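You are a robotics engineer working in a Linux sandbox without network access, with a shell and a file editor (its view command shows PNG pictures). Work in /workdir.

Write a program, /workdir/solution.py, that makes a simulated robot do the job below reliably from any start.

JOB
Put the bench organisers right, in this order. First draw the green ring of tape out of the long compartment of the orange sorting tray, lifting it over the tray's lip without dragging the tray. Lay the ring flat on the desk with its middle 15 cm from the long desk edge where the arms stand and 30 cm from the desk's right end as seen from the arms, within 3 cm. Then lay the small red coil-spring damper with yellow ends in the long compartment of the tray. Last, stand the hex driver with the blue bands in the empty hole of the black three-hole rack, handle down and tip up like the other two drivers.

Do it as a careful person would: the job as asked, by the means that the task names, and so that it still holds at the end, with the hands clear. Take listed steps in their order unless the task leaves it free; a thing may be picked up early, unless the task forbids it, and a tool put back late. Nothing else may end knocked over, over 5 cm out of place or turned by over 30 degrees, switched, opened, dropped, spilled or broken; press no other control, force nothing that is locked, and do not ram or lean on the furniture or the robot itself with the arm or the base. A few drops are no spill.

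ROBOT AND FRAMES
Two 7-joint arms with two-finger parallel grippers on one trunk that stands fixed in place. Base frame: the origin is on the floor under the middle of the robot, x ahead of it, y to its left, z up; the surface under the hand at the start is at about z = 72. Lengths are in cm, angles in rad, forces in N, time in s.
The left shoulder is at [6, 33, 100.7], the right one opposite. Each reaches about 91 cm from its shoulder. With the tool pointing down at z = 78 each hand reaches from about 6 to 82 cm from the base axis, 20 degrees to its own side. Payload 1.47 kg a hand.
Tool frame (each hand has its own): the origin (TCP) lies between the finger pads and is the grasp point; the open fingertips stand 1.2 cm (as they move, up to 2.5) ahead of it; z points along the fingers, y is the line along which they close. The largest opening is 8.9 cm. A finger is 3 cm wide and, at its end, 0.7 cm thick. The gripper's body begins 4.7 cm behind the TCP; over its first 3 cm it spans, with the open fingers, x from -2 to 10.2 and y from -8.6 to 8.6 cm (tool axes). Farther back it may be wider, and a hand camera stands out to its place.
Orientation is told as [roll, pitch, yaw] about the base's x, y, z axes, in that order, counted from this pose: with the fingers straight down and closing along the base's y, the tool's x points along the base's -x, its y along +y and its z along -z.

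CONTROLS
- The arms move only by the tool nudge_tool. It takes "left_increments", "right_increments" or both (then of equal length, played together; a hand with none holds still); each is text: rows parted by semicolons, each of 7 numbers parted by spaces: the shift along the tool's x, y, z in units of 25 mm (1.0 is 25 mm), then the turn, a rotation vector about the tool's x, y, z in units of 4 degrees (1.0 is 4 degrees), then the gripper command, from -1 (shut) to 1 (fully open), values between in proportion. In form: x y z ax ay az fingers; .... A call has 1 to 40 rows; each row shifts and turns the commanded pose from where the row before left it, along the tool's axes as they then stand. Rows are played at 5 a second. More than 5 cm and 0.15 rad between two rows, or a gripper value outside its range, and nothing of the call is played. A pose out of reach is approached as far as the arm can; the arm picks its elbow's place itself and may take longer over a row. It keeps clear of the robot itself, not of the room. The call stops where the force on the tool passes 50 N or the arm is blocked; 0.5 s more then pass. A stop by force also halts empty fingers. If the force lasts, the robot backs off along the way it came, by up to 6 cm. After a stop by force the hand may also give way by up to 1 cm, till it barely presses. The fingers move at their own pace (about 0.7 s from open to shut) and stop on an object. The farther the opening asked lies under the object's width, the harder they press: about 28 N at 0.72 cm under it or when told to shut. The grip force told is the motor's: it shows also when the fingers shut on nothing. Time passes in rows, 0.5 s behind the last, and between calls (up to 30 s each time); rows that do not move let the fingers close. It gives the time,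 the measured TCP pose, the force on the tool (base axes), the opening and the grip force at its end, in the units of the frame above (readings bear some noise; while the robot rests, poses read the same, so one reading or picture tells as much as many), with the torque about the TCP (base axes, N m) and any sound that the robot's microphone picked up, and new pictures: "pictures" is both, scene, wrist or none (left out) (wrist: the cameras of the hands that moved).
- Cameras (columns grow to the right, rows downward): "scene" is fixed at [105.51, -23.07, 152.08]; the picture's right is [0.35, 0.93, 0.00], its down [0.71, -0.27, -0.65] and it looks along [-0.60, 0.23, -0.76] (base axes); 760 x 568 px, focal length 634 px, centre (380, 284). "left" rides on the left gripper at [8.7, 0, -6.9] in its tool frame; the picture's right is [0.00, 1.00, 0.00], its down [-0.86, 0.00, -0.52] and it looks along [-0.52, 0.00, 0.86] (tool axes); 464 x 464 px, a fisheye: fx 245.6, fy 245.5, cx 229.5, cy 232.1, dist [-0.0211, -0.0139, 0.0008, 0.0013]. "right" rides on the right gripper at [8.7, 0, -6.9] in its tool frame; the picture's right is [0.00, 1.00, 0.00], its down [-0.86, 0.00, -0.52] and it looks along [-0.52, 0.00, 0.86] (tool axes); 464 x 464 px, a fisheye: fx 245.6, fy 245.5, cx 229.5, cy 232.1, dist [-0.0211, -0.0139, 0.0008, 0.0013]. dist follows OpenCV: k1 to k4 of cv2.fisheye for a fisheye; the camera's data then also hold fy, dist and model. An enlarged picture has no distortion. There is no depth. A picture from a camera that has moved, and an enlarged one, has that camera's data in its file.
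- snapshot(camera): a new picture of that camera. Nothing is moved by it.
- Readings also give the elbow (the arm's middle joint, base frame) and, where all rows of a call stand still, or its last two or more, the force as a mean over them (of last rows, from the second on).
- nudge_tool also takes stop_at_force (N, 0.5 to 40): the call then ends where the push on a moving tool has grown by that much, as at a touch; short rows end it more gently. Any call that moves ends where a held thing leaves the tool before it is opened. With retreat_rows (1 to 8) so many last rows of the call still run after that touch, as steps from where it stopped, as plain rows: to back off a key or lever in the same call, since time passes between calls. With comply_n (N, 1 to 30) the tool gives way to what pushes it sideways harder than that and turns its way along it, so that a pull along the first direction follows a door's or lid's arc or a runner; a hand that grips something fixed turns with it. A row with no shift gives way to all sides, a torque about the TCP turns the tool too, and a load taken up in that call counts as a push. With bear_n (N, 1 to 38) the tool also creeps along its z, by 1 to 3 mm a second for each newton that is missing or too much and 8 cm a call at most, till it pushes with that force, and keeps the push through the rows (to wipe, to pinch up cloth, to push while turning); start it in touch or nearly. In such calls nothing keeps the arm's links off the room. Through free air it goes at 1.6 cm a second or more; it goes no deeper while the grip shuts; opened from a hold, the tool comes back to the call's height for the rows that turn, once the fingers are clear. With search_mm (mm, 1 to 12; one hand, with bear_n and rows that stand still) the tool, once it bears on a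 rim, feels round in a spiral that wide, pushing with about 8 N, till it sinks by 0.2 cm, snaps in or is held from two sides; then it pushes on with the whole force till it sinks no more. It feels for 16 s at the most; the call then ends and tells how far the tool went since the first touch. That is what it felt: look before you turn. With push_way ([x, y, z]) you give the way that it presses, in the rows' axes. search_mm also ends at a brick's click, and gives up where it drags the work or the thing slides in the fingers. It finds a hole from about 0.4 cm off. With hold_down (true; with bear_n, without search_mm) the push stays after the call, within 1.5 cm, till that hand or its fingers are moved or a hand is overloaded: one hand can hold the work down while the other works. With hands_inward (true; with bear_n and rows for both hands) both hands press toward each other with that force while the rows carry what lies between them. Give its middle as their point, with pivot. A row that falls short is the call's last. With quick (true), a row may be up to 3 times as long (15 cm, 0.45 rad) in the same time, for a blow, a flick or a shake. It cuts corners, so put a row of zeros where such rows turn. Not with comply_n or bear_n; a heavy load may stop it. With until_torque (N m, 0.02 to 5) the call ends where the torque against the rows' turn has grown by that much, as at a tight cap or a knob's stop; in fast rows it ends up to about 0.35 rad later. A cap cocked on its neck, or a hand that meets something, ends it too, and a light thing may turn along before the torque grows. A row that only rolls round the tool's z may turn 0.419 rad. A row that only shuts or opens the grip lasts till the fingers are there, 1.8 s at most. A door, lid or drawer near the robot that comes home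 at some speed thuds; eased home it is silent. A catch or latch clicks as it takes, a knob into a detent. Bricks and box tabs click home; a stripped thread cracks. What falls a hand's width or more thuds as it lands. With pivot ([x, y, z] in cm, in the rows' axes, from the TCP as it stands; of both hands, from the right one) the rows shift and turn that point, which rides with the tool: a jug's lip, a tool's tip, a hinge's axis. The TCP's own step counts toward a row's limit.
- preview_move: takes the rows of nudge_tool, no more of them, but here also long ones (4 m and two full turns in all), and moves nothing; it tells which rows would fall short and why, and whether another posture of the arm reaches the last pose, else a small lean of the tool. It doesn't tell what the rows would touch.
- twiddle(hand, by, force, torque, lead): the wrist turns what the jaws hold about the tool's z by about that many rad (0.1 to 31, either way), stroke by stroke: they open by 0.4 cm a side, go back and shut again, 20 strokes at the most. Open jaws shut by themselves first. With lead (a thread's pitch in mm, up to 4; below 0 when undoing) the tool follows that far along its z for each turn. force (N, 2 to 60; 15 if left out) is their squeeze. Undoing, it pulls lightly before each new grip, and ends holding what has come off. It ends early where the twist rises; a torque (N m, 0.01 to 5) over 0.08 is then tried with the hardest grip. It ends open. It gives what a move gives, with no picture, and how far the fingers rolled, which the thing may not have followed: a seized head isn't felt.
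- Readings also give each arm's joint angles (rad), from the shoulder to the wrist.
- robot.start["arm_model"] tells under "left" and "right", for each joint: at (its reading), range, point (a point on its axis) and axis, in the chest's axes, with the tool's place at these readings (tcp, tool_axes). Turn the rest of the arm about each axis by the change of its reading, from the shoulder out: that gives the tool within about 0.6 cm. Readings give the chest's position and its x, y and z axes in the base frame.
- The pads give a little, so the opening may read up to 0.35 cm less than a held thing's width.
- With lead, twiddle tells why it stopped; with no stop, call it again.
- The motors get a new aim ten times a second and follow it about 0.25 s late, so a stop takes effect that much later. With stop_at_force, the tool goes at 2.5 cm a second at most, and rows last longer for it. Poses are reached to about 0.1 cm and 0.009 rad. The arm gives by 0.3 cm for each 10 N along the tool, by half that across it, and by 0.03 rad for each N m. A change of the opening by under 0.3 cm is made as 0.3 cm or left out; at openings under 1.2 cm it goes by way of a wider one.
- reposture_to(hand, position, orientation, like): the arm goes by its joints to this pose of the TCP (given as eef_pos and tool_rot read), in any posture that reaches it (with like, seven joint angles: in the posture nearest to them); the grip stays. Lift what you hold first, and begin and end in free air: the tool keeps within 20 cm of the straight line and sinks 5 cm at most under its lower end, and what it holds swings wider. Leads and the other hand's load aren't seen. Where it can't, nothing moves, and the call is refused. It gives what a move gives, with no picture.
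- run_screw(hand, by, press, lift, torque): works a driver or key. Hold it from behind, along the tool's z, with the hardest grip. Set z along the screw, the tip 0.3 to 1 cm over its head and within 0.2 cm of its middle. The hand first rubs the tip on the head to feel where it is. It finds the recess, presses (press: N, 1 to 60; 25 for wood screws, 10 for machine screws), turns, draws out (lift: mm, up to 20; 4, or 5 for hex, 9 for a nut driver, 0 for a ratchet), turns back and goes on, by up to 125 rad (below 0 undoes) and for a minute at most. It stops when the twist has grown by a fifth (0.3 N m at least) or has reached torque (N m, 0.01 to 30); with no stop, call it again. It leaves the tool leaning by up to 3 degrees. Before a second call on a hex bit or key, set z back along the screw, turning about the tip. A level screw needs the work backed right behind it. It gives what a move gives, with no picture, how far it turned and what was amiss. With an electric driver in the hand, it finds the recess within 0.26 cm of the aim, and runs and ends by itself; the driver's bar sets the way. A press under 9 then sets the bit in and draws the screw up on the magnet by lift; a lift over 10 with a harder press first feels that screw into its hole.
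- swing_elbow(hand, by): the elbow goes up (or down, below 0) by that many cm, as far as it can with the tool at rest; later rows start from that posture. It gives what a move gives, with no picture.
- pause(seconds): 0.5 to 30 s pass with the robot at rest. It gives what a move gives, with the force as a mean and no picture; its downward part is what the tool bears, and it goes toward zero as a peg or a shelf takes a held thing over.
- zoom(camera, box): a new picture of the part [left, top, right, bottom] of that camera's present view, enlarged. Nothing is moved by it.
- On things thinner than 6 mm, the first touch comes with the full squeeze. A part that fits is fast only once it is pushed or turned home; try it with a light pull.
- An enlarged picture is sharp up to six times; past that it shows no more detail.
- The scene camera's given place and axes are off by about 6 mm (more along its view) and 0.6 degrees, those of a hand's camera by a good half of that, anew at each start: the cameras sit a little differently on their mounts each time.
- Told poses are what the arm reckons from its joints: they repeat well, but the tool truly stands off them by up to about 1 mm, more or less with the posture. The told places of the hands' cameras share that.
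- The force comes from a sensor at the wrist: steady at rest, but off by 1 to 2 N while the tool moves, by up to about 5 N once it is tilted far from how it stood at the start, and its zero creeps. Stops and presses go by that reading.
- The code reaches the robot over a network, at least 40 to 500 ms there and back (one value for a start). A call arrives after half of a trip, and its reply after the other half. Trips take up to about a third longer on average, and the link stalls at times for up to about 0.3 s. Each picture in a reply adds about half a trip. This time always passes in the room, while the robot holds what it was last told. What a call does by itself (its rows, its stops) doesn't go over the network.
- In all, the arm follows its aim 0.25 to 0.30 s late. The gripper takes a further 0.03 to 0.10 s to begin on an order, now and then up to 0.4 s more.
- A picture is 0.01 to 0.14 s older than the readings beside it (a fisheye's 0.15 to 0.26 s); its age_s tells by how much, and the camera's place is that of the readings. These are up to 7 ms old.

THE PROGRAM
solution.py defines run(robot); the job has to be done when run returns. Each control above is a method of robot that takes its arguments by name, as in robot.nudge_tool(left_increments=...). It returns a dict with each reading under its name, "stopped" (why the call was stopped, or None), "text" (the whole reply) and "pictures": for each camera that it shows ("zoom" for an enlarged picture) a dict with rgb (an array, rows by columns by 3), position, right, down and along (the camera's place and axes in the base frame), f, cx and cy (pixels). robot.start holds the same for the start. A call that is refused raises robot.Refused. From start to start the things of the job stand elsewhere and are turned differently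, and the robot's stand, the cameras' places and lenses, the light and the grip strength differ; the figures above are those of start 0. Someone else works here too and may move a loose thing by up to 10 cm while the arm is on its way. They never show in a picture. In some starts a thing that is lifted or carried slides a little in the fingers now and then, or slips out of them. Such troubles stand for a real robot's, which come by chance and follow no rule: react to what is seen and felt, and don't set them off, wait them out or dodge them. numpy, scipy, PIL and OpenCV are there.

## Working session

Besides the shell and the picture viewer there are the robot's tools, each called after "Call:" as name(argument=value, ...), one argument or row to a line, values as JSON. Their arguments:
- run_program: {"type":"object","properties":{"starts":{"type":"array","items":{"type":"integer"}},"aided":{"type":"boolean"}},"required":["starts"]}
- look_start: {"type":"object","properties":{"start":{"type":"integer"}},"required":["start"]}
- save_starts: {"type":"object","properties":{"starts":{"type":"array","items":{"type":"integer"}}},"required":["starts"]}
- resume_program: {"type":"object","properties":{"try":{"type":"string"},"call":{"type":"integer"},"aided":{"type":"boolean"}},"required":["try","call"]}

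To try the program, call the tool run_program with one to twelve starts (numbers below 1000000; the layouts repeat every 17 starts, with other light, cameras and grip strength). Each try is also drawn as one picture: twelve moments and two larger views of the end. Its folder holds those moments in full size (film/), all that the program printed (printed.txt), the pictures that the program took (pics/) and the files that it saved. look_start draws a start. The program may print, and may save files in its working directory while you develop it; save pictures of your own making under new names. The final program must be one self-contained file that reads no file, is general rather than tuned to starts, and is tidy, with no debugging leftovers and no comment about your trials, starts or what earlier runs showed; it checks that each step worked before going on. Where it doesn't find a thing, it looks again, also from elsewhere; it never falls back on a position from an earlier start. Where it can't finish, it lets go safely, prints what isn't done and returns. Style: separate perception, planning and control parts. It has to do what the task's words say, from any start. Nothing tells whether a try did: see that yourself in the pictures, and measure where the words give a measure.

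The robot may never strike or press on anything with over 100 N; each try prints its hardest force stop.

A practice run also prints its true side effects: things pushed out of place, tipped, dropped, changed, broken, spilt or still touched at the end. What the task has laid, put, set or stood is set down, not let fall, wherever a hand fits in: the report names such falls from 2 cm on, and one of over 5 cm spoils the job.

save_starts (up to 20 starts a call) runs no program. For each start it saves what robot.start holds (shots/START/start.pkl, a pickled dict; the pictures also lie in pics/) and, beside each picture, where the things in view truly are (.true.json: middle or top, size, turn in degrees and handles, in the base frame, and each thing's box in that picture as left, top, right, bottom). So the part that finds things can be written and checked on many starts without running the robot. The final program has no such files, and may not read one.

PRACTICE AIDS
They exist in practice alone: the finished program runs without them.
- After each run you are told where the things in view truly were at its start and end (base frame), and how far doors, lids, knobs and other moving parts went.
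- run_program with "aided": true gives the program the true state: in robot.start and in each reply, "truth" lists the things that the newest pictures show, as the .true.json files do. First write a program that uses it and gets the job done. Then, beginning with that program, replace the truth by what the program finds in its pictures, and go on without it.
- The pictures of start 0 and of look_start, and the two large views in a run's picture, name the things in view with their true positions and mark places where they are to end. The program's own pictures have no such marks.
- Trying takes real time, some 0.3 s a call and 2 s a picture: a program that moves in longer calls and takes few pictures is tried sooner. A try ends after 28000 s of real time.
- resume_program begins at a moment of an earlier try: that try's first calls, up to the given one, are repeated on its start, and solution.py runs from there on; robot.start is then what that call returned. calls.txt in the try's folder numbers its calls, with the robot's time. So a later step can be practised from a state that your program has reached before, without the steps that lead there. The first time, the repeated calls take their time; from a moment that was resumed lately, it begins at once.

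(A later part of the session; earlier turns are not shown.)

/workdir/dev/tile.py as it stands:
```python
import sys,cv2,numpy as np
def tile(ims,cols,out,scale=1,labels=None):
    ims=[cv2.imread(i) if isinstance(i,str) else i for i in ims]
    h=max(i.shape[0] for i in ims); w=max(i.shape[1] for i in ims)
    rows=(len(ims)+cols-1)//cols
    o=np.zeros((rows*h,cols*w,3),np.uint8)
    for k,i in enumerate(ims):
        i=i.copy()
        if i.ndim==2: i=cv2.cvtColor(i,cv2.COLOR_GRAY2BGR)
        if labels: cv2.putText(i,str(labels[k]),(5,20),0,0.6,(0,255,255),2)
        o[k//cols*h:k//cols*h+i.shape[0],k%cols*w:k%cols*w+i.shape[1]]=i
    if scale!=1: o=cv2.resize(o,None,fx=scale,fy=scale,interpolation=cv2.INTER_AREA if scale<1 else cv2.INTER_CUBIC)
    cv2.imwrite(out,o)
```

```bash
cd /workdir/runs; d=$(ls -d *start0 | tail -1); ls $d; cut -c1-200 $d/printed.txt
```

```text
calls.txt
film
film.png
pics
printed.txt
shots.pkl
solution.py
l [ 40.  35. 106.] e [-0.13  0.05 -0.07] [ 0.3 -0.5 -0.3  2.2 -0.1  1.4 -3.1] el 128.81  8.9 0.2 [0.2, -0.1, -0.1] 3.0
r [ 40. -30. 106.] e [-0.01 -0.01  0.03] [ 1.2 -0.7 -0.8  2.2 -0.5  1.5 -2.6] el 124.9  8.9 0.1 [0.2, -0.2, 0.3] 4.6
l [ 30.  55. 106.] e [ 2.47 -4.84  0.05] [-0.9 -0.6  0.2  2.3  0.1  1.4  0.9] el 128.1  8.9 0.1 [0.1, 0.0, 0.0] 13.9
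l [ 30.  55. 106.] e [0.13 0.06 0.08] [-1.3 -0.6  0.4  2.2  0.2  1.4  2.2] el 128.1  8.9 0.1 [0.3, 0.0, -0.1] 17.4
r [43.7  5.  92. ] e [ 0.   -0.07 -0.07] [ 1.5  0.4 -0.8  1.8  0.3  1.1 -2.6] el 126.88  8.9 0.1 [0.5, -0.2, -0.1] 20.9
r [43.7  5.  80. ] e [-0.03  0.01  0.03] [ 1.4  0.6 -0.7  1.9  0.5  0.8 -2.7] el 123.42  8.0 0.1 [0.4, -0.1, 0.1] 23.2
r [43.7  5.  77. ] e [ 0.03 -0.03  0.01] [ 1.4  0.6 -0.6  2.   0.5  0.7 -2.7] el 122.3  8.0 0.1 [0.3, -0.2, -0.1] 24.6
r [43.7  5.  74.8] e [-0.08  0.05 -0.01] [ 1.3  0.6 -0.6  2.   0.6  0.7 -2.7] el 121.4  8.0 0.0 [0.0, 0.1, -0.1] 26.5
r grip 5.0 6.21 28.5 [0.0, 0.2, 0.1] None
      * insulating tape [43.7  5.  73.4] -90.0 0 in right [-0.11 -0.06  1.48]
r [43.7  5.  79. ] e [0.08 0.03 0.03] [ 1.4  0.6 -0.7  1.9  0.5  0.8 -2.7] el 123.1  6.21 27.8 [0.0, 0.1, -0.6] 30.0
      * insulating tape [43.9  5.  77.5] -90.0 0 in right [-0.12 -0.03  1.53]
r [ 38. -15.  79.] e [-0.14  0.   -0.03] [ 1.5  0.  -1.   2.6  0.   0.5 -2.7] el 129.9  6.21 28.0 [0.3, 0.1, -0.5] 33.2
      * insulating tape [ 37.9 -15.   77.4] -90.0 0 in right [-0.04 -0.    1.57]
r [ 38.  -15.   75.5] e [ 0.04 -0.01 -0.02] [ 1.4  0.2 -0.9  2.6  0.4  0.4 -2.9] el 128.5  6.21 27.9 [0.0, -0.1, -0.3] 35.1
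      * insulating tape [ 38.1 -15.   74. ] -90.0 0 in right [-0.06  0.01  1.48]
r [ 38.  -15.   73.8] e [ 0.1  -0.04  0.68] [ 1.3  0.2 -0.7  2.6  0.4  0.4 -2.9] el 128.19 stopped in row 9 (right hand): the force on the tool changed by as muc 6.21 28.4 [-0.2, 0.0, 0.6] 37.9
      * insulating tape [ 38.2 -15.1  73. ] -90.0 0 in right [-0.1  -0.06  1.48]
r grip 8.0 8.0 0.1 [-0.1, 0.1, -0.1] None
      * insulating tape [ 38.2 -15.1  72.9] -90.0 0 in right [-0.1  -0.06  1.58]
r [ 38. -15.  92.] e [-0.02  0.05 -0.04] [ 1.3 -0.4 -0.8  2.5 -0.3  1.  -2.4] el 129.22  8.0 0.1 [0.0, -0.2, -0.3] 41.2
r [ 35. -40. 100.] e [-0.03  0.01 -0.01] [ 0.9 -1.  -0.8  2.4 -0.6  1.5 -2.7] el 120.22  8.0 0.0 [0.2, 0.3, 0.0] 44.2
l [49.5 36.5 92. ] e [-1.34  1.37  0.99] [-0.2 -0.1  0.1  2.3  0.   1.  -1.8] el 130.39  8.9 0.0 [0.0, -0.1, 0.2] 53.0
l [49.5 36.5 92. ] e [ 0.    0.02 -0.02] [-0.2 -0.1  0.1  2.2  0.   1.  -2.1] el 130.2  8.9 0.0 [0.0, 0.0, 0.2] 54.5
l [49.5 36.5 80. ] e [ 0.04 -0.06 -0.02] [-0.2  0.2  0.1  2.4 -0.   0.6 -2.1] el 128.62  4.03 0.0 [0.1, -0.2, 0.2] 56.9
l [49.5 36.5 76.5] e [0.   0.03 0.09] [-0.2  0.3  0.1  2.4 -0.1  0.5 -2. ] el 127.59  4.03 0.0 [0.1, -0.1, 0.3] 58.3
l [49.5 36.5 74.7] e [-0.06  0.   -0.06] [-0.2  0.3  0.1  2.4 -0.1  0.4 -2. ] el 126.79  4.03 0.0 [0.1, -0.1, 0.1] 60.2
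l grip 0 1.34 28.4 [0.0, 0.0, 0.3] None
      * spare damper [49.4 36.5 72.7] -115.0 1 in left [0.01 0.01 1.94]
l [49.5 36.5 79. ] e [ 0.04 -0.02 -0.08] [-0.2  0.2  0.2  2.4 -0.1  0.6 -2. ] el 128.29  1.34 27.3 [0.0, -0.2, 0.0] 64.1
      * spare damper [49.5 36.5 77. ] -115.0 1 in left [0.   0.04 1.92]
l [43.7  5.  79. ] e [-0.04  0.07  0.19] [ 0.3  0.3  0.3  2.2 -0.2  0.6 -0.8] el 127.21  1.34 28.1 [0.4, 0.2, 0.1] 68.5
      * spare damper [43.6  5.1 77.2] -90.0 1 in left [-0.03  0.06  1.99]
l [43.7  5.  76. ] e [-0.09 -0.06 -0.04] [ 0.3  0.4  0.3  2.2 -0.2  0.5 -0.8] el 126.11  1.34 27.8 [0.3, 0.1, -0.1] 70.4
      * spare damper [43.6  5.  74. ] -90.0 1 in left [-0.07  0.02  1.96]
l [43.7  5.  74.3] e [0.06 0.08 0.75] [ 0.3  0.4  0.3  2.2 -0.2  0.5 -0.8] el 125.71 stopped in row 8 (left hand): the force on the tool changed by as much 1.34 27.8 [0.3, 0.1, 0.5] 72.8
      * spare damper [43.7  5.1 73.1] -90.0 1 in left [-0.03  0.07  1.95]
l grip 2.6 2.56 0.0 [0.2, 0.0, 0.1] None
      * spare damper [43.7  5.1 73.1] -90.0 0 in left [-0.04  0.05  1.95]
l [43.7  5.  92. ] e [-0.03 -0.01  0.03] [ 0.3  0.1  0.4  2.1 -0.   1.  -0.9] el 129.69  2.56 0.1 [0.2, 0.2, 0.1] 76.2
l [ 35.  45. 104.] e [ 0.03 -0.04 -0.05] [ 0.1 -0.6 -0.4  2.3 -0.2  1.4 -2.8] el 127.51  2.56 0.0 [0.2, -0.5, 0.2] 80.9
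r [ 45. -30. 100.] e [0.05 0.03 0.  ] [ 1.2 -0.5 -1.   2.2 -0.5  1.3 -2.7] el 127.4  8.9 0.0 [0.3, 0.4, 0.1] 82.7
r [ 76.7 -33.8  96.4] e [-1.61  0.1   0.27] [ 3.  -1.2 -2.3  0.3 -0.8  1.8 -3. ] el 109.39  8.9 0.1 [0.1, 0.1, -0.1] 86.7
r [ 59.3 -33.8  96.4] e [0.05 0.15 0.02] [ 2.5 -0.3 -2.4  1.8 -0.2  1.2  0.1] el 127.9  8.9 0.1 [-0.1, 0.1, 0.0] 94.4
r [ 35.4 -27.   96. ] e [0.09 0.27 0.01] [ 3.1  0.6 -2.9  2.6  0.2  1.2 -3.1] el 127.69  8.9 0.0 [0.0, 0.3, -0.5] 101.5
r [ 35.7 -27.   82. ] e [-0.13  0.3  12.16] [ 3.1  0.6 -2.9  2.7  0.2  1.1 -3.1] el 127.49  4.0 0.0 [0.0, 0.3, -0.1] 103.7
r [ 35.7 -27.   77. ] e [-0.03 -0.03 -0.07] [ 2.9  0.2 -2.6  3.   0.2 -0.  -3. ] el 130.29  4.0 0.1 [-0.2, 0.3, -0.1] 106.0
r [ 35.7 -27.   74.9] e [-0.06  0.07  0.12] [ 2.   0.1 -1.7  3.   0.2 -0.1 -3. ] el 130.01  4.0 0.0 [0.1, 0.7, -0.4] 108.5
r grip 0 1.63 28.5 [-0.3, 0.4, -0.2] None
r [ 35.6 -27.   79. ] e [ 0.   -0.01 -0.12] [ 3.1  0.3 -2.7  3.   0.3  0.1 -3.1] el 130.19  1.63 28.1 [-0.2, 0.1, -0.8] 112.5
      * blue banded hex driver [ 35.4 -27.   76.7] -90.0 90 in right [ 0.77 -0.02  2.09]
r [ 35.6 -27.   87. ] e [ 0.16  0.09 -5.67] [ 3.1  0.4 -2.7  3.   0.3  0.3 -3. ] el 129.5  1.63 28.0 [-0.1, 0.7, -1.1] 113.9
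      * blue banded hex driver [ 35.6 -26.9  79.1] -91.0 90 in right [ 0.74 -0.01  2.15]
r [ 51.7 -33.9  88.6] e [-0.07  0.08 -0.08] [ 2.3  0.1 -2.4  2.8  3.1  0.9 -3. ] el 130.21  1.63 27.9 [-0.6, 0.9, -0.5] 120.8
      * blue banded hex driver [ 53.8 -33.8  88.7] 91.0 0 in right [0.74 0.04 2.  ]
r [ 65.7 -33.9  86.6] e [-0.07 -0.03 -0.06] [ 1.3  1.2 -1.3  2.3  3.1  0.9 -2. ] el 111.09  1.63 28.1 [-0.4, 1.0, -0.8] 124.9
      * blue banded hex driver [ 67.9 -34.   86.7] 90.0 0 in right [0.77 0.09 2.1 ]
      * blue banded hex driver [ 67.9 -34.   86.7] 90.0 1 in right [0.77 0.09 2.1 ]
r [ 65.7 -33.9  86.6] e [-0.01 -0.02  0.01] [ 1.3  1.2 -1.3  2.3  3.1  0.9 -2. ] el 111.19  1.63 27.8 [-0.2, 1.0, -0.5] 127.5
      * blue banded hex driver [ 67.9 -34.   86.8] 90.0 1 in right [0.78 0.1  2.03]
r [ 65.7 -33.9  80.1] e [ 0.09 -0.1   5.86] [ 1.3  1.  -1.2  2.3  3.1  0.9 -2.1] el 114.58  1.63 28.1 [-0.4, 1.0, -0.9] 129.2
      * blue banded hex driver [ 68.  -34.   86.1] 90.0 1 in right [0.74 0.03 2.05]
r grip 2.4 2.43 0.1 [-0.2, 1.0, -0.6] None
      * blue banded hex driver [ 67.9 -34.   80.8] 87.0 1 in right [-4.38  0.02  3.4 ]
r [ 58.1 -34.   88.1] e [-0.02 -0.05 -0.02] [ 1.5  0.9 -1.4  2.6  3.1  0.9 -2.2] el 117.59  2.43 0.1 [-0.3, 0.8, -0.4] 133.6
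      * blue banded hex driver [ 67.9 -33.9  80.8] 87.0 0 
```

View /workdir/runs/003_start0/film.png

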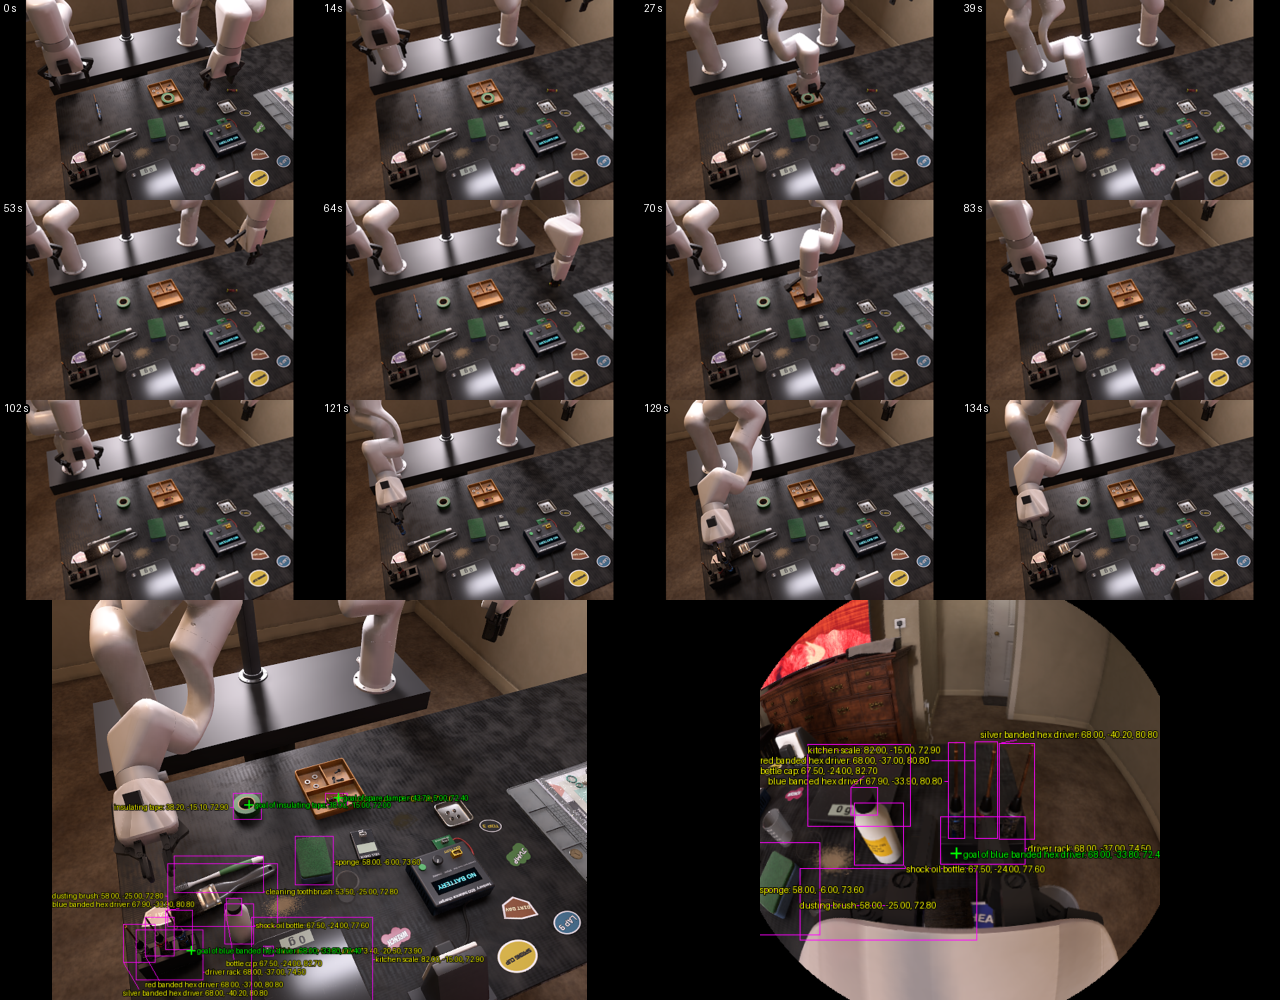

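```bash
cd /workdir; cp solution.py dev/probe2.py; python3 - <<'E'
import pickle,cv2,sys
sys.path.insert(0,'dev')
from tile import *
S=pickle.load(open('runs/003_start0/shots.pkl','rb'))
print([(i,s['tag'],s['cam']) for i,s in enumerate(S)])
w=[s for s in S if s['tag']=='driver' and s['cam']!='scene']
d=[s for s in S if s['tag']=='damper'];t=[s for s in S if s['tag']=='tape']
ims=[t[3],d[3],d[5],w[4],w[5],w[8],w[9],w[10]]
tile([s['pic']['rgb'][...,::-1] for s in ims],4,'view/a.jpg',scale=0.85)
E
```

```text
[(0, 'survey', 'left'), (1, 'survey', 'scene'), (2, 'survey', 'right'), (3, 'tape', 'right'), (4, 'tape', 'zoom'), (5, 'tape', 'right'), (6, 'tape', 'right'), (7, 'tape', 'right'), (8, 'tape', 'right'), (9, 'tape', 'right'), (10, 'damper', 'left'), (11, 'damper', 'zoom'), (12, 'damper', 'left'), (13, 'damper', 'left'), (14, 'damper', 'left'), (15, 'damper', 'left'), (16, 'damper', 'left'), (17, 'damper', 'zoom'), (18, 'rack', 'right'), (19, 'rack', 'zoom'), (20, 'rack', 'right'), (21, 'rack', 'zoom'), (22, 'driver', 'right'), (23, 'driver', 'zoom'), (24, 'driver', 'right'), (25, 'driver', 'right'), (26, 'driver', 'right'), (27, 'driver', 'zoom'), (28, 'driver', 'right'), (29, 'driver', 'scene'), (30, 'driver', 'right'), (31, 'driver', 'scene'), (32, 'driver', 'right'), (33, 'driver', 'zoom'), (34, 'driver', 'scene'), (35, 'driver', 'right'), (36, 'driver', 'right'), (37, 'driver', 'scene'), (38, 'driver', 'right')]
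```

View /workdir/view/a.jpg

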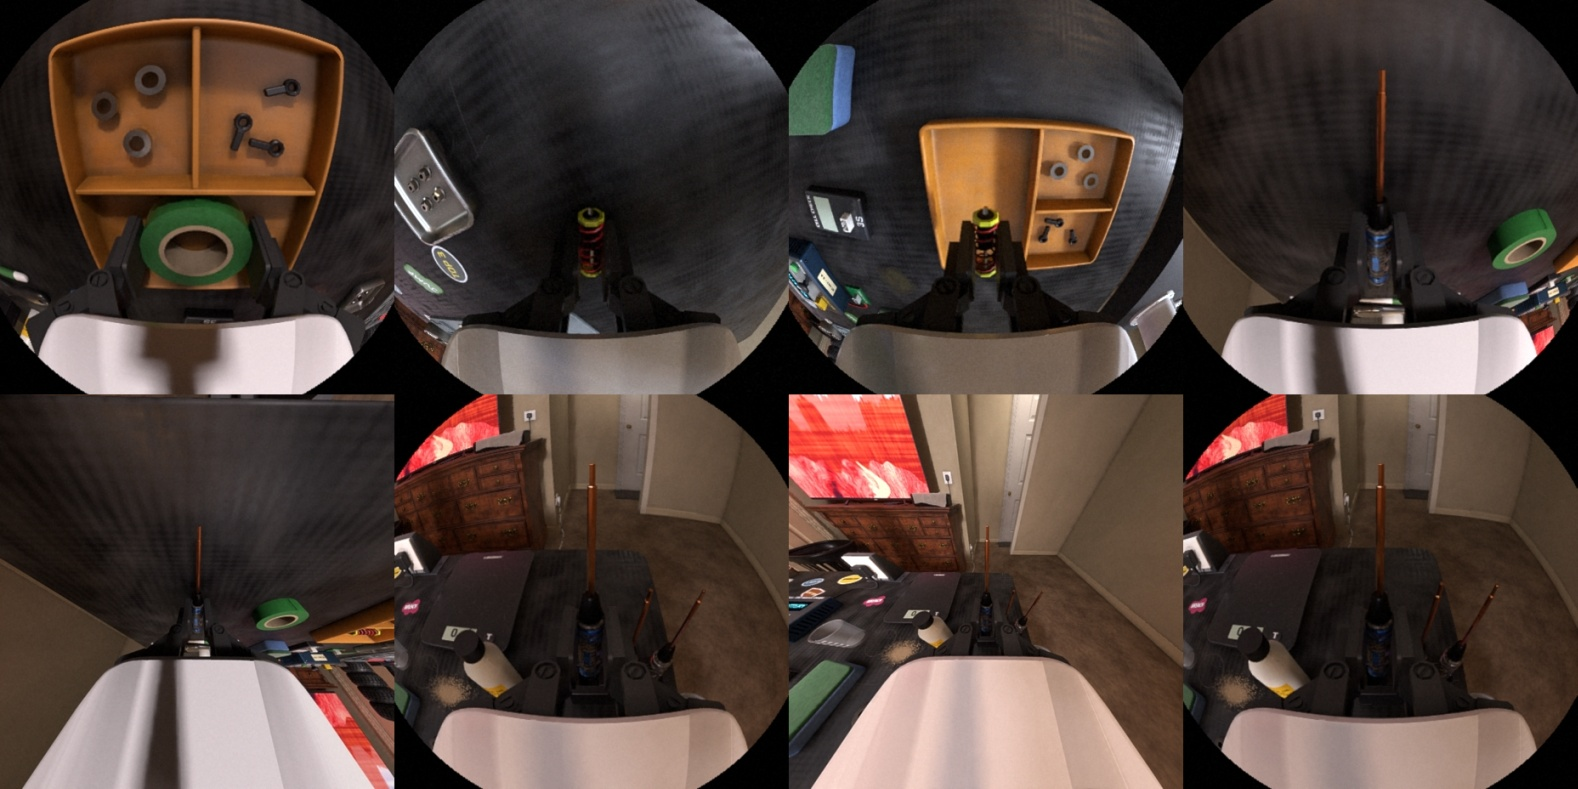

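```bash
cd /workdir
cat > dev/kin0.py <<'E'
import numpy as np,pickle,re
from scipy.spatial.transform import Rotation as Rot
np.set_printoptions(precision=2,suppress=True,linewidth=150)
s=pickle.load(open('/workdir/shots/0/start.pkl','rb'))
R0=np.diag([-1.,1,-1])
def rot(yaw,pitch): return Rot.from_euler('xyz',[0,pitch,yaw]).as_matrix()@R0
def fk(h,q):
    m=s['arm_model'][h]; R=np.eye(3); t=np.zeros(3); P=[];Ax=[]
    for i in range(7):
        p=R@m['point'][i]+t; a=R@m['axis'][i]; a/=np.linalg.norm(a); P.append(p);Ax.append(a)
        D=Rot.from_rotvec(a*(q[i]-m['at'][i])).as_matrix(); R=D@R; t=D@(t-p)+p
    c=np.array(s['chest position'])
    return R@m['tcp']+t+c, R@np.array(m['tool_axes']).T, np.array(P)+c,np.array(Ax)
def sim(h,q,p1,R1,W=np.ones(7),n=30):
    p0,Ra,_,_=fk(h,q); rv=Rot.from_matrix(Ra.T@R1).as_rotvec(); q=np.array(q)
    for i in range(1,n+1):
        for k in range(2):
            p,R,P,A=fk(h,q)
            e=np.r_[(p0+(p1-p0)*i/n-p)/100,Rot.from_matrix(Ra@Rot.from_rotvec(rv*i/n).as_matrix()@R.T).as_rotvec()]
            J=np.vstack([np.cross(A,p-P).T/100,A.T])*W
            q=q+W*(np.linalg.pinv(J)@e)
    return q
if __name__=='__main__':
    q={h:s[h+'_joint angles'] for h in ['left','right']}
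    for l in open('/workdir/runs/002_start0/printed.txt').readlines()[:58]:
        m=re.match(r'(left|right) \[.*?\] -> (\[.*?\]) (\[.*?\]) (\[.*?\])',l)
        if m:
            h=m[1];p=np.array(eval(m[2]));R=Rot.from_euler('xyz',eval(m[3])).as_matrix()@R0;q1=np.array(eval(m[4]))
            print(h[0],q1-q[h],sim(h,q[h],p,R)-q1,fk(h,q1)[0]-p); q[h]=q1
    for h in q: print(fk(h,np.zeros(7))[2],fk(h,np.zeros(7))[3].round(2).tolist(),fk(h,np.zeros(7))[:2])
E
python3 dev/kin0.py
```

```text
l [ 1.14 -1.38 -1.82  0.71 -0.23  0.25 -0.47] [-1.69  0.35  1.3   0.04  0.87 -0.22 -0.82] [0.02 0.06 0.06]
r [-0.06 -0.08  0.19  0.1   0.03  0.05  0.14] [ 0.01 -0.   -0.   -0.   -0.    0.    0.  ] [-0.02  0.04 -0.03]
r [ 0.01  0.11 -0.23  0.32 -0.15 -0.43  0.05] [ 0.  0. -0. -0.  0.  0. -0.] [-0.02  0.   -0.03]
r [ 0.39  1.11  0.07 -0.85  1.13  0.15 -0.24] [-0.   -0.01  0.01  0.   -0.01 -0.    0.  ] [0.03 0.06 0.02]
r [ 0.19 -0.74 -0.2   0.22 -0.7   0.12  0.25] [ 0. -0.  0.  0. -0. -0.  0.] [ 0.05 -0.04  0.02]
r [ 0.82 -0.59 -0.99 -1.   -0.42  0.37 -0.43] [ 0.02  0.02 -0.05  0.    0.04 -0.02 -0.02] [-0.03  0.04 -0.04]
l [ 0.99  0.32 -0.76 -0.09 -0.07 -0.5   0.37] [ 0.05  0.22 -0.09  0.02  0.25 -0.11 -0.18] [0.03 0.02 0.05]
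l [-0.85 -0.45  0.72  0.08 -0.04  0.6  -0.26] [-0.05  0.05  0.01  0.01  0.04 -0.04 -0.04] [0.05 0.01 0.05]
r [-0.97  0.49  1.02  1.34  0.27 -0.64  0.48] [ 0.01 -0.01 -0.01  0.   -0.01  0.    0.01] [ 0.04 -0.01  0.01]
r [ 0.69  0.04 -0.76  0.09 -0.1  -0.3  -0.32] [ 0.02  0.02 -0.02  0.    0.03 -0.01 -0.02] [-0.05 -0.01 -0.05]
r [ 0.  0. -0. -0.  0.  0.  0.] [-0.  0.  0.  0.  0. -0. -0.] [-0.01  0.02 -0.01]
r [ 0.2  -0.12 -0.23 -0.01 -0.21 -0.07  0.15] [ 0.01  0.01 -0.01  0.    0.01 -0.01 -0.01] [0.08 0.   0.02]
r [ 0.11 -0.07 -0.14 -0.01 -0.12 -0.05  0.08] [-0. -0.  0.  0. -0.  0.  0.] [0.04 0.05 0.05]
r [0. 0. 0. 0. 0. 0. 0.] [-0. -0. -0. -0.  0.  0. -0.] [-0.02  0.04  0.02]
[[  6.    33.02 100.71]
 [  6.    33.02 100.71]
 [  6.    33.02 130.01]
 [ 11.25  33.03 130.01]
 [  3.5   33.03 164.25]
 [  3.5   33.03 164.25]
 [ -4.11  33.02 173.95]] [[0.0, 0.0, -1.0], [0.0, 1.0, 0.0], [0.0, 0.0, -1.0], [-0.0, 1.0, -0.0], [0.0, -0.0, -1.0], [-0.0, 1.0, -0.0], [0.0, -0.0, -1.0]] (array([ -4.11,  33.02, 188.92]), array([[-1.,  0., -0.],
       [-0., -1.,  0.],
       [-0.,  0.,  1.]]))
[[  6.   -32.98 100.71]
 [  6.   -32.98 100.71]
 [  6.   -32.98 130.01]
 [ 11.25 -32.98 130.01]
 [  3.51 -32.98 164.27]
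 [  3.51 -32.98 164.27]
 [ -4.09 -32.98 173.97]] [[0.0, 0.0, 1.0], [-0.0, 1.0, 0.0], [-0.0, -0.0, 1.0], [-0.0, 1.0, -0.0], [0.0, 0.0, 1.0], [-0.0, 1.0, 0.0], [-0.0, 0.0, 1.0]] (array([ -4.09, -32.99, 188.95]), array([[-1.,  0., -0.],
       [-0., -1.,  0.],
       [-0.,  0.,  1.]]))
```

```bash
cd /workdir
cat > dev/s0_head.py <<'E'
"""Put the bench organisers right.

1. Lift the green tape ring out of the tray and lay it at the asked place on the desk.
2. Lay the red damper in the tray's long compartment.
3. Stand the blue-banded hex driver in the rack's empty hole.

The parts of this file: geometry, perception, planning, control, and the job itself.
Lengths are in cm, angles in rad, and places in the robot's base frame.
"""
from dataclasses import dataclass, replace

import cv2
import numpy as np
from scipy.optimize import least_squares, minimize
from scipy.spatial.transform import Rotation

# ======================================================================================
# The things of the job, the robot's hand, and geometry
# ======================================================================================

DESK_Z = 72.0
TAPE_FROM_EDGE, TAPE_FROM_END = 15.0, 30.0

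TAPE_RADIUS, TAPE_CORE_RADIUS, TAPE_HEIGHT = 3.1, 2.05, 1.9
TRAY_LENGTH, TRAY_WIDTH, TRAY_HEIGHT, TRAY_FLOOR = 15.0, 13.0, 2.2, 0.4
BAY_OFFSET, BAY_LENGTH, BAY_WIDTH = 3.7, 12.2, 6.8     # the tray's long compartment
DAMPER_LENGTH, DAMPER_RADIUS, DAMPER_END_GAP = 5.6, 0.7, 4.4
DRIVER_LENGTH, DRIVER_RADIUS = 16.8, 0.8
RACK_LENGTH, RACK_WIDTH, RACK_HEIGHT, RACK_FLOOR = 10.0, 4.0, 5.0, 0.4
HOLE_SIZE, HOLE_PITCH = 2.1, 3.2

FULL_OPENING = 8.9
FINGER_HALF_WIDTH = 1.5
CAMERA_IN_TOOL = np.array([8.7, 0.0, -6.9])

UP = np.array([0.0, 0.0, 1.0])
FINGERS_DOWN = np.diag([-1.0, 1.0, -1.0])


def wrap(angle, period=2 * np.pi):
    return (angle + period / 2) % period - period / 2


def heading(angle):
    return np.array([np.cos(angle), np.sin(angle), 0.0])


def bearing(vector):
    return float(np.arctan2(vector[1], vector[0]))


def at_height(point, z):
    return np.array([point[0], point[1], z], float)


def flat_distance(a, b):
    return float(np.hypot(a[0] - b[0], a[1] - b[1]))


def finger_reach(opening):
    """How far the fingertips stand ahead of the TCP; they swing on an arc as they close."""
    return float(np.interp(opening, [0.0, 1.6, 3.6, 6.2, 8.0, 8.9], [2.47, 2.55, 2.5, 2.12, 1.6, 1.25]))


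@dataclass(frozen=True, eq=False)
class Pose:
    """A tool pose whose closing line is level. The yaw is not wrapped: it tells the way round."""
    pos: np.ndarray
    yaw: float
    pitch: float = 0.0

    @property
    def axes(self):
        return Rotation.from_euler("xyz", [0.0, self.pitch, self.yaw]).as_matrix() @ FINGERS_DOWN

    def moved(self, shift):
        return replace(self, pos=self.pos + shift)

    def at(self, z):
        return replace(self, pos=at_height(self.pos, z))

    def steps_to(self, goal, shift, turn):
        """Evenly spaced poses up to the goal, no farther apart than shift and turn."""
        way, yaw, pitch = goal.pos - self.pos, goal.yaw - self.yaw, goal.pitch - self.pitch
        count = max(1, int(np.ceil(max(np.linalg.norm(way) / shift, np.hypot(yaw, pitch) / turn))))
        return [Pose(self.pos + way * k / count, self.yaw + yaw * k / count, self.pitch + pitch * k / count)
                for k in range(1, count + 1)]


def steps_along(start, poses, shift, turn):
    steps = []
    for before, after in zip([start, *poses], poses):
        steps += before.steps_to(after, shift, turn)
    return steps


E
cat > dev/s2_planning.py <<'E'
# ======================================================================================
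# Planning: arm postures
# ======================================================================================

TRAVEL_Z = 97.0          # height of the TCP for moves across the desk
CLUTTER_Z = 91.0         # nothing on the desk is taller
MAX_STRAIN = 1.0


def _turns(axes, angles):
    """Rotation matrices about unit axes (n, 3) by angles (n,)."""
    return Rotation.from_rotvec(axes * angles[:, None]).as_matrix()


def _beads(start, end, count):
    return start[:, None] + (end - start)[:, None] * np.linspace(0, 1, count)[None, :, None]


def _gap(a, b):
    """Least distance between two sets of points, for each posture."""
    return np.linalg.norm(a[:, :, None] - b[:, None], axis=-1).min(axis=(1, 2))


class Kinematics:
    """One arm's model. Every method works on many postures (n, 7) at once."""

    def __init__(self, model, chest_position, chest_axes):
        chest = np.array(chest_axes, float).T
        self.zero = np.array(model["at"], float)
        self.low, self.high = np.array(model["range"], float).T
        self.points = np.array(model["point"]) @ chest.T + chest_position
        self.axes = np.array(model["axis"]) @ chest.T
        self.axes /= np.linalg.norm(self.axes, axis=1, keepdims=True)
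        self.tcp = chest @ model["tcp"] + chest_position
        self.tool = chest @ np.array(model["tool_axes"], float).T
        self.shoulder = self.points[0]

    def forward(self, q):
        """The TCP, the tool's axes, and each joint's point and axis."""
        turn, shift = np.tile(np.eye(3), (len(q), 1, 1)), np.zeros((len(q), 3))
        points, axes = [], []
        for k in range(7):
            points.append(turn @ self.points[k] + shift)
            axes.append(turn @ self.axes[k])
            joint = _turns(axes[k], q[:, k] - self.zero[k])
            turn = joint @ turn
            shift = np.einsum("nij,nj->ni", joint, shift - points[k]) + points[k]
        return turn @ self.tcp + shift, turn @ self.tool, np.stack(points, 1), np.stack(axes, 1)

    @staticmethod
    def _jacobian(tcp, points, axes):
        return np.concatenate([np.cross(axes, tcp[:, None] - points) / 100, axes], 2).transpose(0, 2, 1)

    def _close_in(self, q, pose, rounds):
        """Least joint motion toward the pose, which is how the arm follows its rows."""
        goal_axes = pose.axes
        for _ in range(rounds):
            tcp, tool, points, axes = self.forward(q)
            error = np.c_[(pose.pos - tcp) / 100,
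                          Rotation.from_matrix(goal_axes @ tool.transpose(0, 2, 1)).as_rotvec()]
            jac = self._jacobian(tcp, points, axes)
            gram = jac @ jac.transpose(0, 2, 1) + 1e-5 * np.eye(6)
            step = np.einsum("nij,ni->nj", jac, np.linalg.solve(gram, error[..., None])[..., 0])
            q = q + step / np.maximum(1.0, np.abs(step).max(axis=1, keepdims=True) / 0.5)
        return q, np.linalg.norm(error, axis=1)

    def postures(self, pose, count=400):
        """A spread of postures that put the tool at the pose."""
        seeds = np.random.default_rng(0).uniform(self.low, self.high, (count, 7))
        q, error = self._close_in(seeds, pose, 25)
        q = wrap(q)
        return q[(error < 1e-3) & np.all((q > self.low) & (q < self.high), axis=1)]

    def body(self, q):
        """Points along the arm's links and on its hand."""
        tcp, tool, points, _ = self.forward(q)
        hand = tcp[:, None] + np.einsum("nij,kj->nki", tool, [[0, 0, -2], [0, 0, -8], [7, 0, -7], [0, 0, -15]])
        return {"upper": _beads(points[:, 0], points[:, 2], 5), "fore": _beads(points[:, 3], points[:, 4], 6),
                "wrist": np.stack([points[:, 4], tcp - 24.7 * tool[:, :, 2]], 1), "hand": hand}

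    def strain(self, q, other):
        """How awkward each posture is: 0 is easy, and from 1 on it is not to be used."""
        tcp, _, points, axes = self.forward(q)
        body = self.body(q)
        column = self.shoulder - np.outer([0, 8, 16, 24], UP)[None]
        mast = np.outer(np.arange(72, 150, 6), UP)[None]
        outer = np.concatenate([body["wrist"], body["hand"]], 1)
        moving = np.concatenate([body["fore"], outer], 1)
        room = np.minimum(q - self.low, self.high - q)
        ease = np.linalg.svd(self._jacobian(tcp, points, axes), compute_uv=False)[:, -1]
        margins = [(np.delete(room, 3, axis=1).min(axis=1), 0.1, 0.7),
                   (room[:, 3], 0.1, 0.35),
                   (ease, 0.025, 0.08),
                   (points[:, 3, 2] - DESK_Z, 22.0, 40.0),
                   (points[:, 4, 2] - DESK_Z, 10.0, 16.0),
                   (_gap(outer, column), 12.0, 17.0),
                   (_gap(outer, body["upper"]), 12.0, 17.0),
                   (_gap(moving, mast), 11.0, 16.0),
                   (_gap(moving, other[None]), 16.0, 24.0)]
        return np.max([np.clip((easy - value) / (easy - least), 0, None) for value, least, easy in margins], axis=0)

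    def follow(self, q, poses, other):
        """Play a route from postures at its first pose: the last postures and their worst strain."""
        q = q.copy()
        worst = self.strain(q, other)
        for pose in steps_along(poses[0], poses[1:], 3.0, 0.15):
            alive = np.flatnonzero(worst < 2 * MAX_STRAIN)
            if not len(alive):
                break
            moved, error = self._close_in(q[alive], pose, 3)
            whirl = np.abs(moved - q[alive]).max(axis=1) / 0.8
            worst[alive] = np.max([worst[alive], self.strain(moved, other), whirl ** 2, error / 2e-3], axis=0)
            q[alive] = moved
        return q, worst

    def swing_is_clear(self, start, end, other):
        """Whether a straight move of the joints keeps high and clear of the robot itself."""
        q = start + (end - start) * np.linspace(0, 1, 25)[:, None]
        body = self.body(q)
        tcp = self.forward(q)[0]
        outer = np.concatenate([body["wrist"], body["hand"]], 1)
        moving = np.concatenate([body["fore"], outer], 1)
        line = _beads(tcp[:1], tcp[-1:], 25)
        return bool(moving[..., 2].min() > CLUTTER_Z + 5.0 and tcp[:, 2].min() > CLUTTER_Z + 3.0
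                    and _gap(tcp[:, None], line).max() < 17.0
                    and _gap(moving, other[None]).min() > 17.0
                    and _gap(outer, body["upper"]).min() > 12.0)


@dataclass(eq=False)
class Plan:
    """A route, and how to come to its first pose: by straight rows, or by the joints to a posture."""
    route: list
    posture: object
    strain: float
    cost: float


def plan_route(model, joints, pose, route, other):
    """The easiest way for one arm, now at joints and pose, to run the route; None if it cannot."""
    here = joints[None]
    plans = []
    near = wrap(route[0].yaw - pose.yaw)
    for turn in (near, near - np.copysign(2 * np.pi, near)):
        shifted = [replace(p, yaw=p.yaw - route[0].yaw + pose.yaw + turn) for p in route]
        strain = model.follow(here, [pose, *shifted], other)[1][0]
        plans.append(Plan(shifted, None, strain, strain + 0.04 * abs(turn)))
    if min(plan.cost for plan in plans) > 0.3:
        starts = model.postures(route[0])
        if len(starts):
            strain = model.follow(starts, route, other)[1]
            cost = strain + 0.1 + 0.04 * np.linalg.norm(starts - joints, axis=1)
            for k in np.argsort(cost):
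                if strain[k] < MAX_STRAIN and model.swing_is_clear(joints, starts[k], other):
                    plans.append(Plan(route, starts[k], strain[k], cost[k]))
                    break
    return min((plan for plan in plans if plan.strain < MAX_STRAIN), key=lambda plan: plan.cost, default=None)


E
cat > dev/t_plan.py <<'E'
import pickle,json,time,sys
exec(open('/workdir/dev/s0_head.py').read()); exec(open('/workdir/dev/s2_planning.py').read())
np.set_printoptions(precision=2,suppress=True,linewidth=170)
def truth(i):
    th={}
    for c in ['scene','left','right']:
        for t in json.load(open(f'/workdir/shots/{i}/pics/000_{c}.true.json'))['things']: th[t['name']]=t
    return th
def droute(c,yaw,hole,ry,B,turn):
    G=c+heading(yaw)*0.8; g=Pose(G,yaw,-B); p=G-g.axes[:,2]*2.1; g=Pose(at_height(p,74.9),yaw,-B)
    y1=yaw+turn+wrap(ry+np.pi-yaw-turn)
    up=Pose(hole-heading(ry)*2+UP*14,y1,np.pi/2-B)
    mid=up.moved(-heading(ry)*8)
    return [g.at(97),g,g.at(80),mid,up,up.moved(-UP*6.2),up.moved(-UP*4-heading(ry)*7),up.moved(UP*10-heading(ry)*7)]
if __name__=='__main__':
  for i in [0,1,3,4,7,10,13,14]:
    s=pickle.load(open(f'/workdir/shots/{i}/start.pkl','rb')); T=truth(i)
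    K={h:Kinematics(s['arm_model'][h],np.array(s['chest position']),s['chest axes']) for h in ['left','right']}
    other=np.array([[6,33,100.],[6,33,80]])
    d=T['blue banded hex driver']; hole=np.array(T['left rack hole']['top']); ry=np.radians(d['yaw']+90)
    q=np.array(s['right_joint angles']); k=K['right']
    for B in np.radians([10,15,20]):
        t=time.time()
        r=droute(np.array(d['centre']),ry,hole,ry,B,-np.pi)
        st=k.postures(r[0]); e,w=k.follow(st,r[:6],other); j=np.argmin(w)
        pl=plan_route(k,q,Pose(np.array(s['right_eef_pos']),0),r,other)
        print(i,round(np.degrees(B)),len(st),(w<1).sum(),w[j].round(2),st[j],e[j],pl and (round(pl.strain,2),pl.posture),round(time.time()-t,1))
E
python3 dev/t_plan.py
```

```text
0 10 168 2 0.92 [-1.92  1.07  2.39  2.64 -0.79  1.35 -2.24] [-1.01  1.67  1.1   2.21 -0.28 -1.25 -1.3 ] (np.float64(0.92), array([ 1.22, -1.07, -0.75,  2.64, -0.79,  1.35, -2.24])) 0.6
0 15 158 5 0.72 [ 1.15 -1.12 -0.7   2.71 -0.83  1.29 -2.23] [ 2.19 -1.51 -2.07  2.23 -0.13 -1.24 -1.2 ] (np.float64(0.72), array([ 1.15, -1.12, -0.7 ,  2.71, -0.83,  1.29, -2.23])) 0.5
0 20 162 8 0.67 [ 1.13 -1.19 -0.67  2.78 -0.91  1.28 -2.18] [ 2.33 -1.23 -2.22  2.25  0.02 -1.2  -0.92] (np.float64(0.67), array([ 1.13, -1.19, -0.67,  2.78, -0.91,  1.28, -2.18])) 0.5
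1 10 169 1 0.99 [-1.77  0.98  2.38  2.6  -0.77  1.31 -2.11] [-0.85  1.68  1.12  2.17 -0.24 -1.35 -1.3 ] None 0.6
1 15 167 5 0.93 [ 1.36 -1.05 -0.73  2.66 -0.86  1.3  -2.05] [ 2.41 -1.4  -2.16  2.19 -0.04 -1.35 -1.03] (np.float64(0.93), array([ 1.36, -1.05, -0.73,  2.66, -0.86,  1.3 , -2.05])) 0.5
1 20 162 9 0.74 [-1.79  1.11  2.44  2.73 -0.94  1.29 -1.99] [-0.59  1.15  0.82  2.22  0.11 -1.27 -0.78] (np.float64(0.77), array([ 1.36, -1.12, -0.7 ,  2.73, -0.95,  1.3 , -1.98])) 0.4
3 10 173 0 1.18 [-1.55  0.91  2.31  2.53 -0.8   1.3  -1.96] [-0.61  1.54  1.02  2.09 -0.12 -1.46 -1.09] None 0.5
3 15 175 0 1.04 [-1.56  0.96  2.35  2.59 -0.89  1.29 -1.89] [-0.5   1.31  0.89  2.12  0.07 -1.41 -0.87] None 0.5
3 20 173 7 0.75 [-0.87 -0.66  1.02  2.27 -2.51 -0.96 -0.15] [-2.18 -1.13  2.34  2.25  0.17 -1.04  0.77] None 0.4
4 10 171 0 1.14 [ 1.18 -1.03 -0.54  2.72 -0.61  1.3  -2.14] [ 2.16 -1.81 -2.01  2.34 -0.32 -1.42 -1.46] None 0.5
4 15 168 0 1.12 [-1.71  1.25  2.5   2.75 -0.84  1.47 -1.92] [-0.62  1.22  0.8   2.35 -0.03 -1.48 -0.78] None 0.5
4 20 168 5 0.84 [-0.8  -0.88  0.75  2.51 -2.43 -1.06 -0.43] [-2.34 -1.04  2.44  2.43  0.12 -1.26  0.66] None 0.4
7 10 175 0 1.28 [ 2.16 -0.63 -1.03  2.3   2.4  -1.23  1.48] [ 2.02 -1.32 -2.05  2.45  2.97  1.27  2.04] None 0.6
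7 15 177 0 1.2 [-1.03 -1.04  0.95  2.4  -2.25 -1.3  -0.46] [-2.17 -1.13  2.45  2.38  0.34 -1.24  0.68] None 0.6
7 20 167 9 0.82 [ 2.54  0.73 -2.28  2.39 -2.57 -0.98 -0.05] [ 0.97  1.04 -0.71  2.42  0.24 -1.15  0.68] None 0.5
10 10 171 6 0.96 [-1.45  1.03  2.29  2.52  2.27 -1.43  1.25] [-1.57  1.39  1.12  2.37  2.75  0.81  2.02] (np.float64(1.0), None) 0.6
10 15 166 0 1.07 [ 1.82 -1.23 -0.79  2.62  2.15 -1.58  1.45] [ 1.86 -0.86 -2.15  2.4   2.89  0.89  2.5 ] None 0.5
10 20 157 0 1.16 [-1.34  1.26  2.41  2.7   2.1  -1.58  1.51] [-1.18  0.72  0.94  2.38  2.98  0.79  2.6 ] None 0.4
13 10 164 0 1.01 [-1.96  1.25  2.51  2.74 -0.74  1.47 -2.18] [-1.04  1.59  1.01  2.37 -0.33 -1.37 -1.22] None 0.4
13 15 166 0 1.1 [ 1.21 -1.35 -0.61  2.8  -0.82  1.5  -2.12] [ 2.32 -1.24 -2.32  2.39 -0.15 -1.39 -0.85] None 0.5
13 20 156 7 0.92 [ 2.46  0.74 -2.58  2.54 -2.61 -0.96 -0.43] [ 0.55  0.99 -0.61  2.41 -0.01 -1.34  0.54] (np.float64(0.92), array([ 2.46,  0.74, -2.58,  2.54, -2.61, -0.96, -0.43])) 0.5
14 10 203 4 0.26 [-0.53  0.93  1.79  1.95 -1.03  1.62 -0.89] [-0.59  1.26  1.13  2.3  -2.5   2.16  2.4 ] (np.float64(0.61), array([ 2.64, -1.04, -1.3 ,  1.94, -1.11,  1.72, -0.85])) 0.5
14 15 198 7 0.14 [-0.47  0.95  1.8   1.94 -1.11  1.71 -0.84] [-0.63  1.2   1.17  2.3  -2.4   2.06  2.41] (np.float64(0.67), array([ 2.71, -1.07, -1.29,  1.93, -1.19,  1.82, -0.8 ])) 0.5
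14 20 201 10 0.16 [-0.41  0.95  1.79  1.94 -1.16  1.78 -0.8 ] [-0.66  1.13  1.2   2.3  -2.29  1.94  2.41] (np.float64(0.78), array([ 2.75, -1.02, -1.32,  1.93, -1.21,  1.84, -0.78])) 0.5
```

```bash
cd /workdir; cat > dev/t_plan2.py <<'E'
from t_plan import *
def show(k,r,other,tag):
    st=k.postures(r[0],1000); e,w=k.follow(st,r,other); seen=[]
    for j in np.argsort(w):
        if w[j]>1.0 or len(seen)>=4: break
        if all(np.linalg.norm(st[j]-x)>1.8 for x in seen):
            seen.append(st[j]); P=k.forward(st[j][None])[2][0]; print('  ',tag,w[j].round(2),st[j],'elbow',P[3].round(),'wrist',P[4].round())
for i in [0,7,10]:
    s=pickle.load(open(f'/workdir/shots/{i}/start.pkl','rb')); T=truth(i)
    k=Kinematics(s['arm_model']['right'],np.array(s['chest position']),s['chest axes'])
    other=np.array([[6,33,100.],[6,33,80]])
    d=T['blue banded hex driver']; hole=np.array(T['left rack hole']['top']); ry=np.radians(d['yaw']+90)
    r=droute(np.array(d['centre']),ry,hole,ry,np.radians(15),-np.pi)
    print(i,d['centre'],hole)
    show(k,[r[1],r[1].at(88)],other,'pick')
    show(k,[r[5],r[4],r[4].moved(-heading(ry)*5)],other,'ins ')
E
cd dev; python3 t_plan2.py
```

```text
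0 [35.4, -27.0, 72.8] [ 68.  -33.8  72.4]
   pick 0.15 [-0.87  0.64  1.39  2.8   1.46 -0.73  2.  ] elbow [ 22. -44. 124.] wrist [ 26. -20.  98.]
   pick 0.25 [ 2.24 -0.77 -1.72  2.79  1.44 -0.86  1.98] elbow [ 23. -46. 121.] wrist [ 26. -20.  98.]
   pick 0.4 [ 1.46 -1.2  -1.66  2.89 -1.83  1.11 -1.84] elbow [  8. -61. 111.] wrist [ 27. -34.  98.]
   pick 0.4 [-1.68  1.17  1.48  2.88 -1.82  1.07 -1.84] elbow [  8. -61. 112.] wrist [ 27. -34.  98.]
   ins  0.68 [-0.96  1.52  1.08  2.23 -0.13 -1.24 -1.21] elbow [ 27. -54. 100.] wrist [ 41. -27.  84.]
   ins  0.68 [ 2.19 -1.51 -2.07  2.23 -0.13 -1.24 -1.2 ] elbow [ 27. -54. 100.] wrist [ 41. -27.  84.]
   ins  0.69 [ 0.91  1.52 -1.08  2.22  0.11 -1.28  1.2 ] elbow [ 28. -13. 100.] wrist [ 41. -41.  84.]
   ins  0.69 [-2.23 -1.53  2.06  2.22  0.11 -1.27  1.21] elbow [ 28. -13. 100.] wrist [ 41. -41.  84.]
7 [30.4, -17.0, 72.8] [ 63.  -23.8  72.4]
   pick 0.25 [-0.35  0.67  1.33  2.77  1.53 -0.84  2.39] elbow [ 26. -35. 123.] wrist [ 19. -12.  97.]
   pick 0.38 [-1.23  1.2   1.53  2.89 -1.8   1.23 -1.4 ] elbow [ 20. -57. 111.] wrist [ 26. -24.  99.]
   pick 0.38 [ 1.91 -1.17 -1.61  2.89 -1.79  1.21 -1.4 ] elbow [ 20. -57. 112.] wrist [ 26. -24.  99.]
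   pick 0.47 [ 1.92  0.63 -1.5   2.76 -1.69 -0.5  -0.86] elbow [  5. -15. 124.] wrist [ 29. -23. 100.]
   ins  0.65 [-1.84 -1.49  2.11  2.42  0.27 -1.11  1.24] elbow [ 18.  -6. 100.] wrist [ 37. -31.  84.]
   ins  0.66 [ 1.31  1.5  -1.04  2.42  0.27 -1.11  1.25] elbow [ 18.  -6. 100.] wrist [ 37. -31.  84.]
   ins  0.86 [ 1.26  0.77 -0.91  2.37 -2.8   0.85 -2.65] elbow [ 17. -13. 119.] wrist [ 39. -20.  93.]
   ins  0.87 [-1.87 -0.79  2.22  2.37 -2.8   0.85 -2.64] elbow [ 17. -12. 119.] wrist [ 39. -20.  93.]
10 [30.4, -32.0, 72.8] [ 63.  -38.8  72.4]
   pick 0.72 [ 1.36  1.15 -1.52  2.99 -1.3  -1.18 -1.73] elbow [ 17.  -8. 112.] wrist [ 23. -40.  98.]
   pick 0.72 [-1.79 -1.15  1.63  2.99 -1.3  -1.18 -1.73] elbow [ 17.  -8. 112.] wrist [ 23. -40.  98.]
   pick 0.74 [-1.23  1.08  1.51  2.99  1.31 -1.13  1.87] elbow [ 19. -56. 114.] wrist [ 22. -25.  98.]
   pick 0.74 [ 1.91 -1.06 -1.63  2.99  1.31 -1.12  1.87] elbow [ 19. -56. 115.] wrist [ 22. -25.  98.]
   ins  0.67 [-1.19  1.48  1.02  2.42 -0.24 -1.21 -1.21] elbow [ 21. -59. 101.] wrist [ 36. -32.  84.]
   ins  0.68 [ 1.94 -1.51 -2.1   2.42 -0.23 -1.21 -1.25] elbow [ 21. -59. 100.] wrist [ 37. -32.  84.]
```

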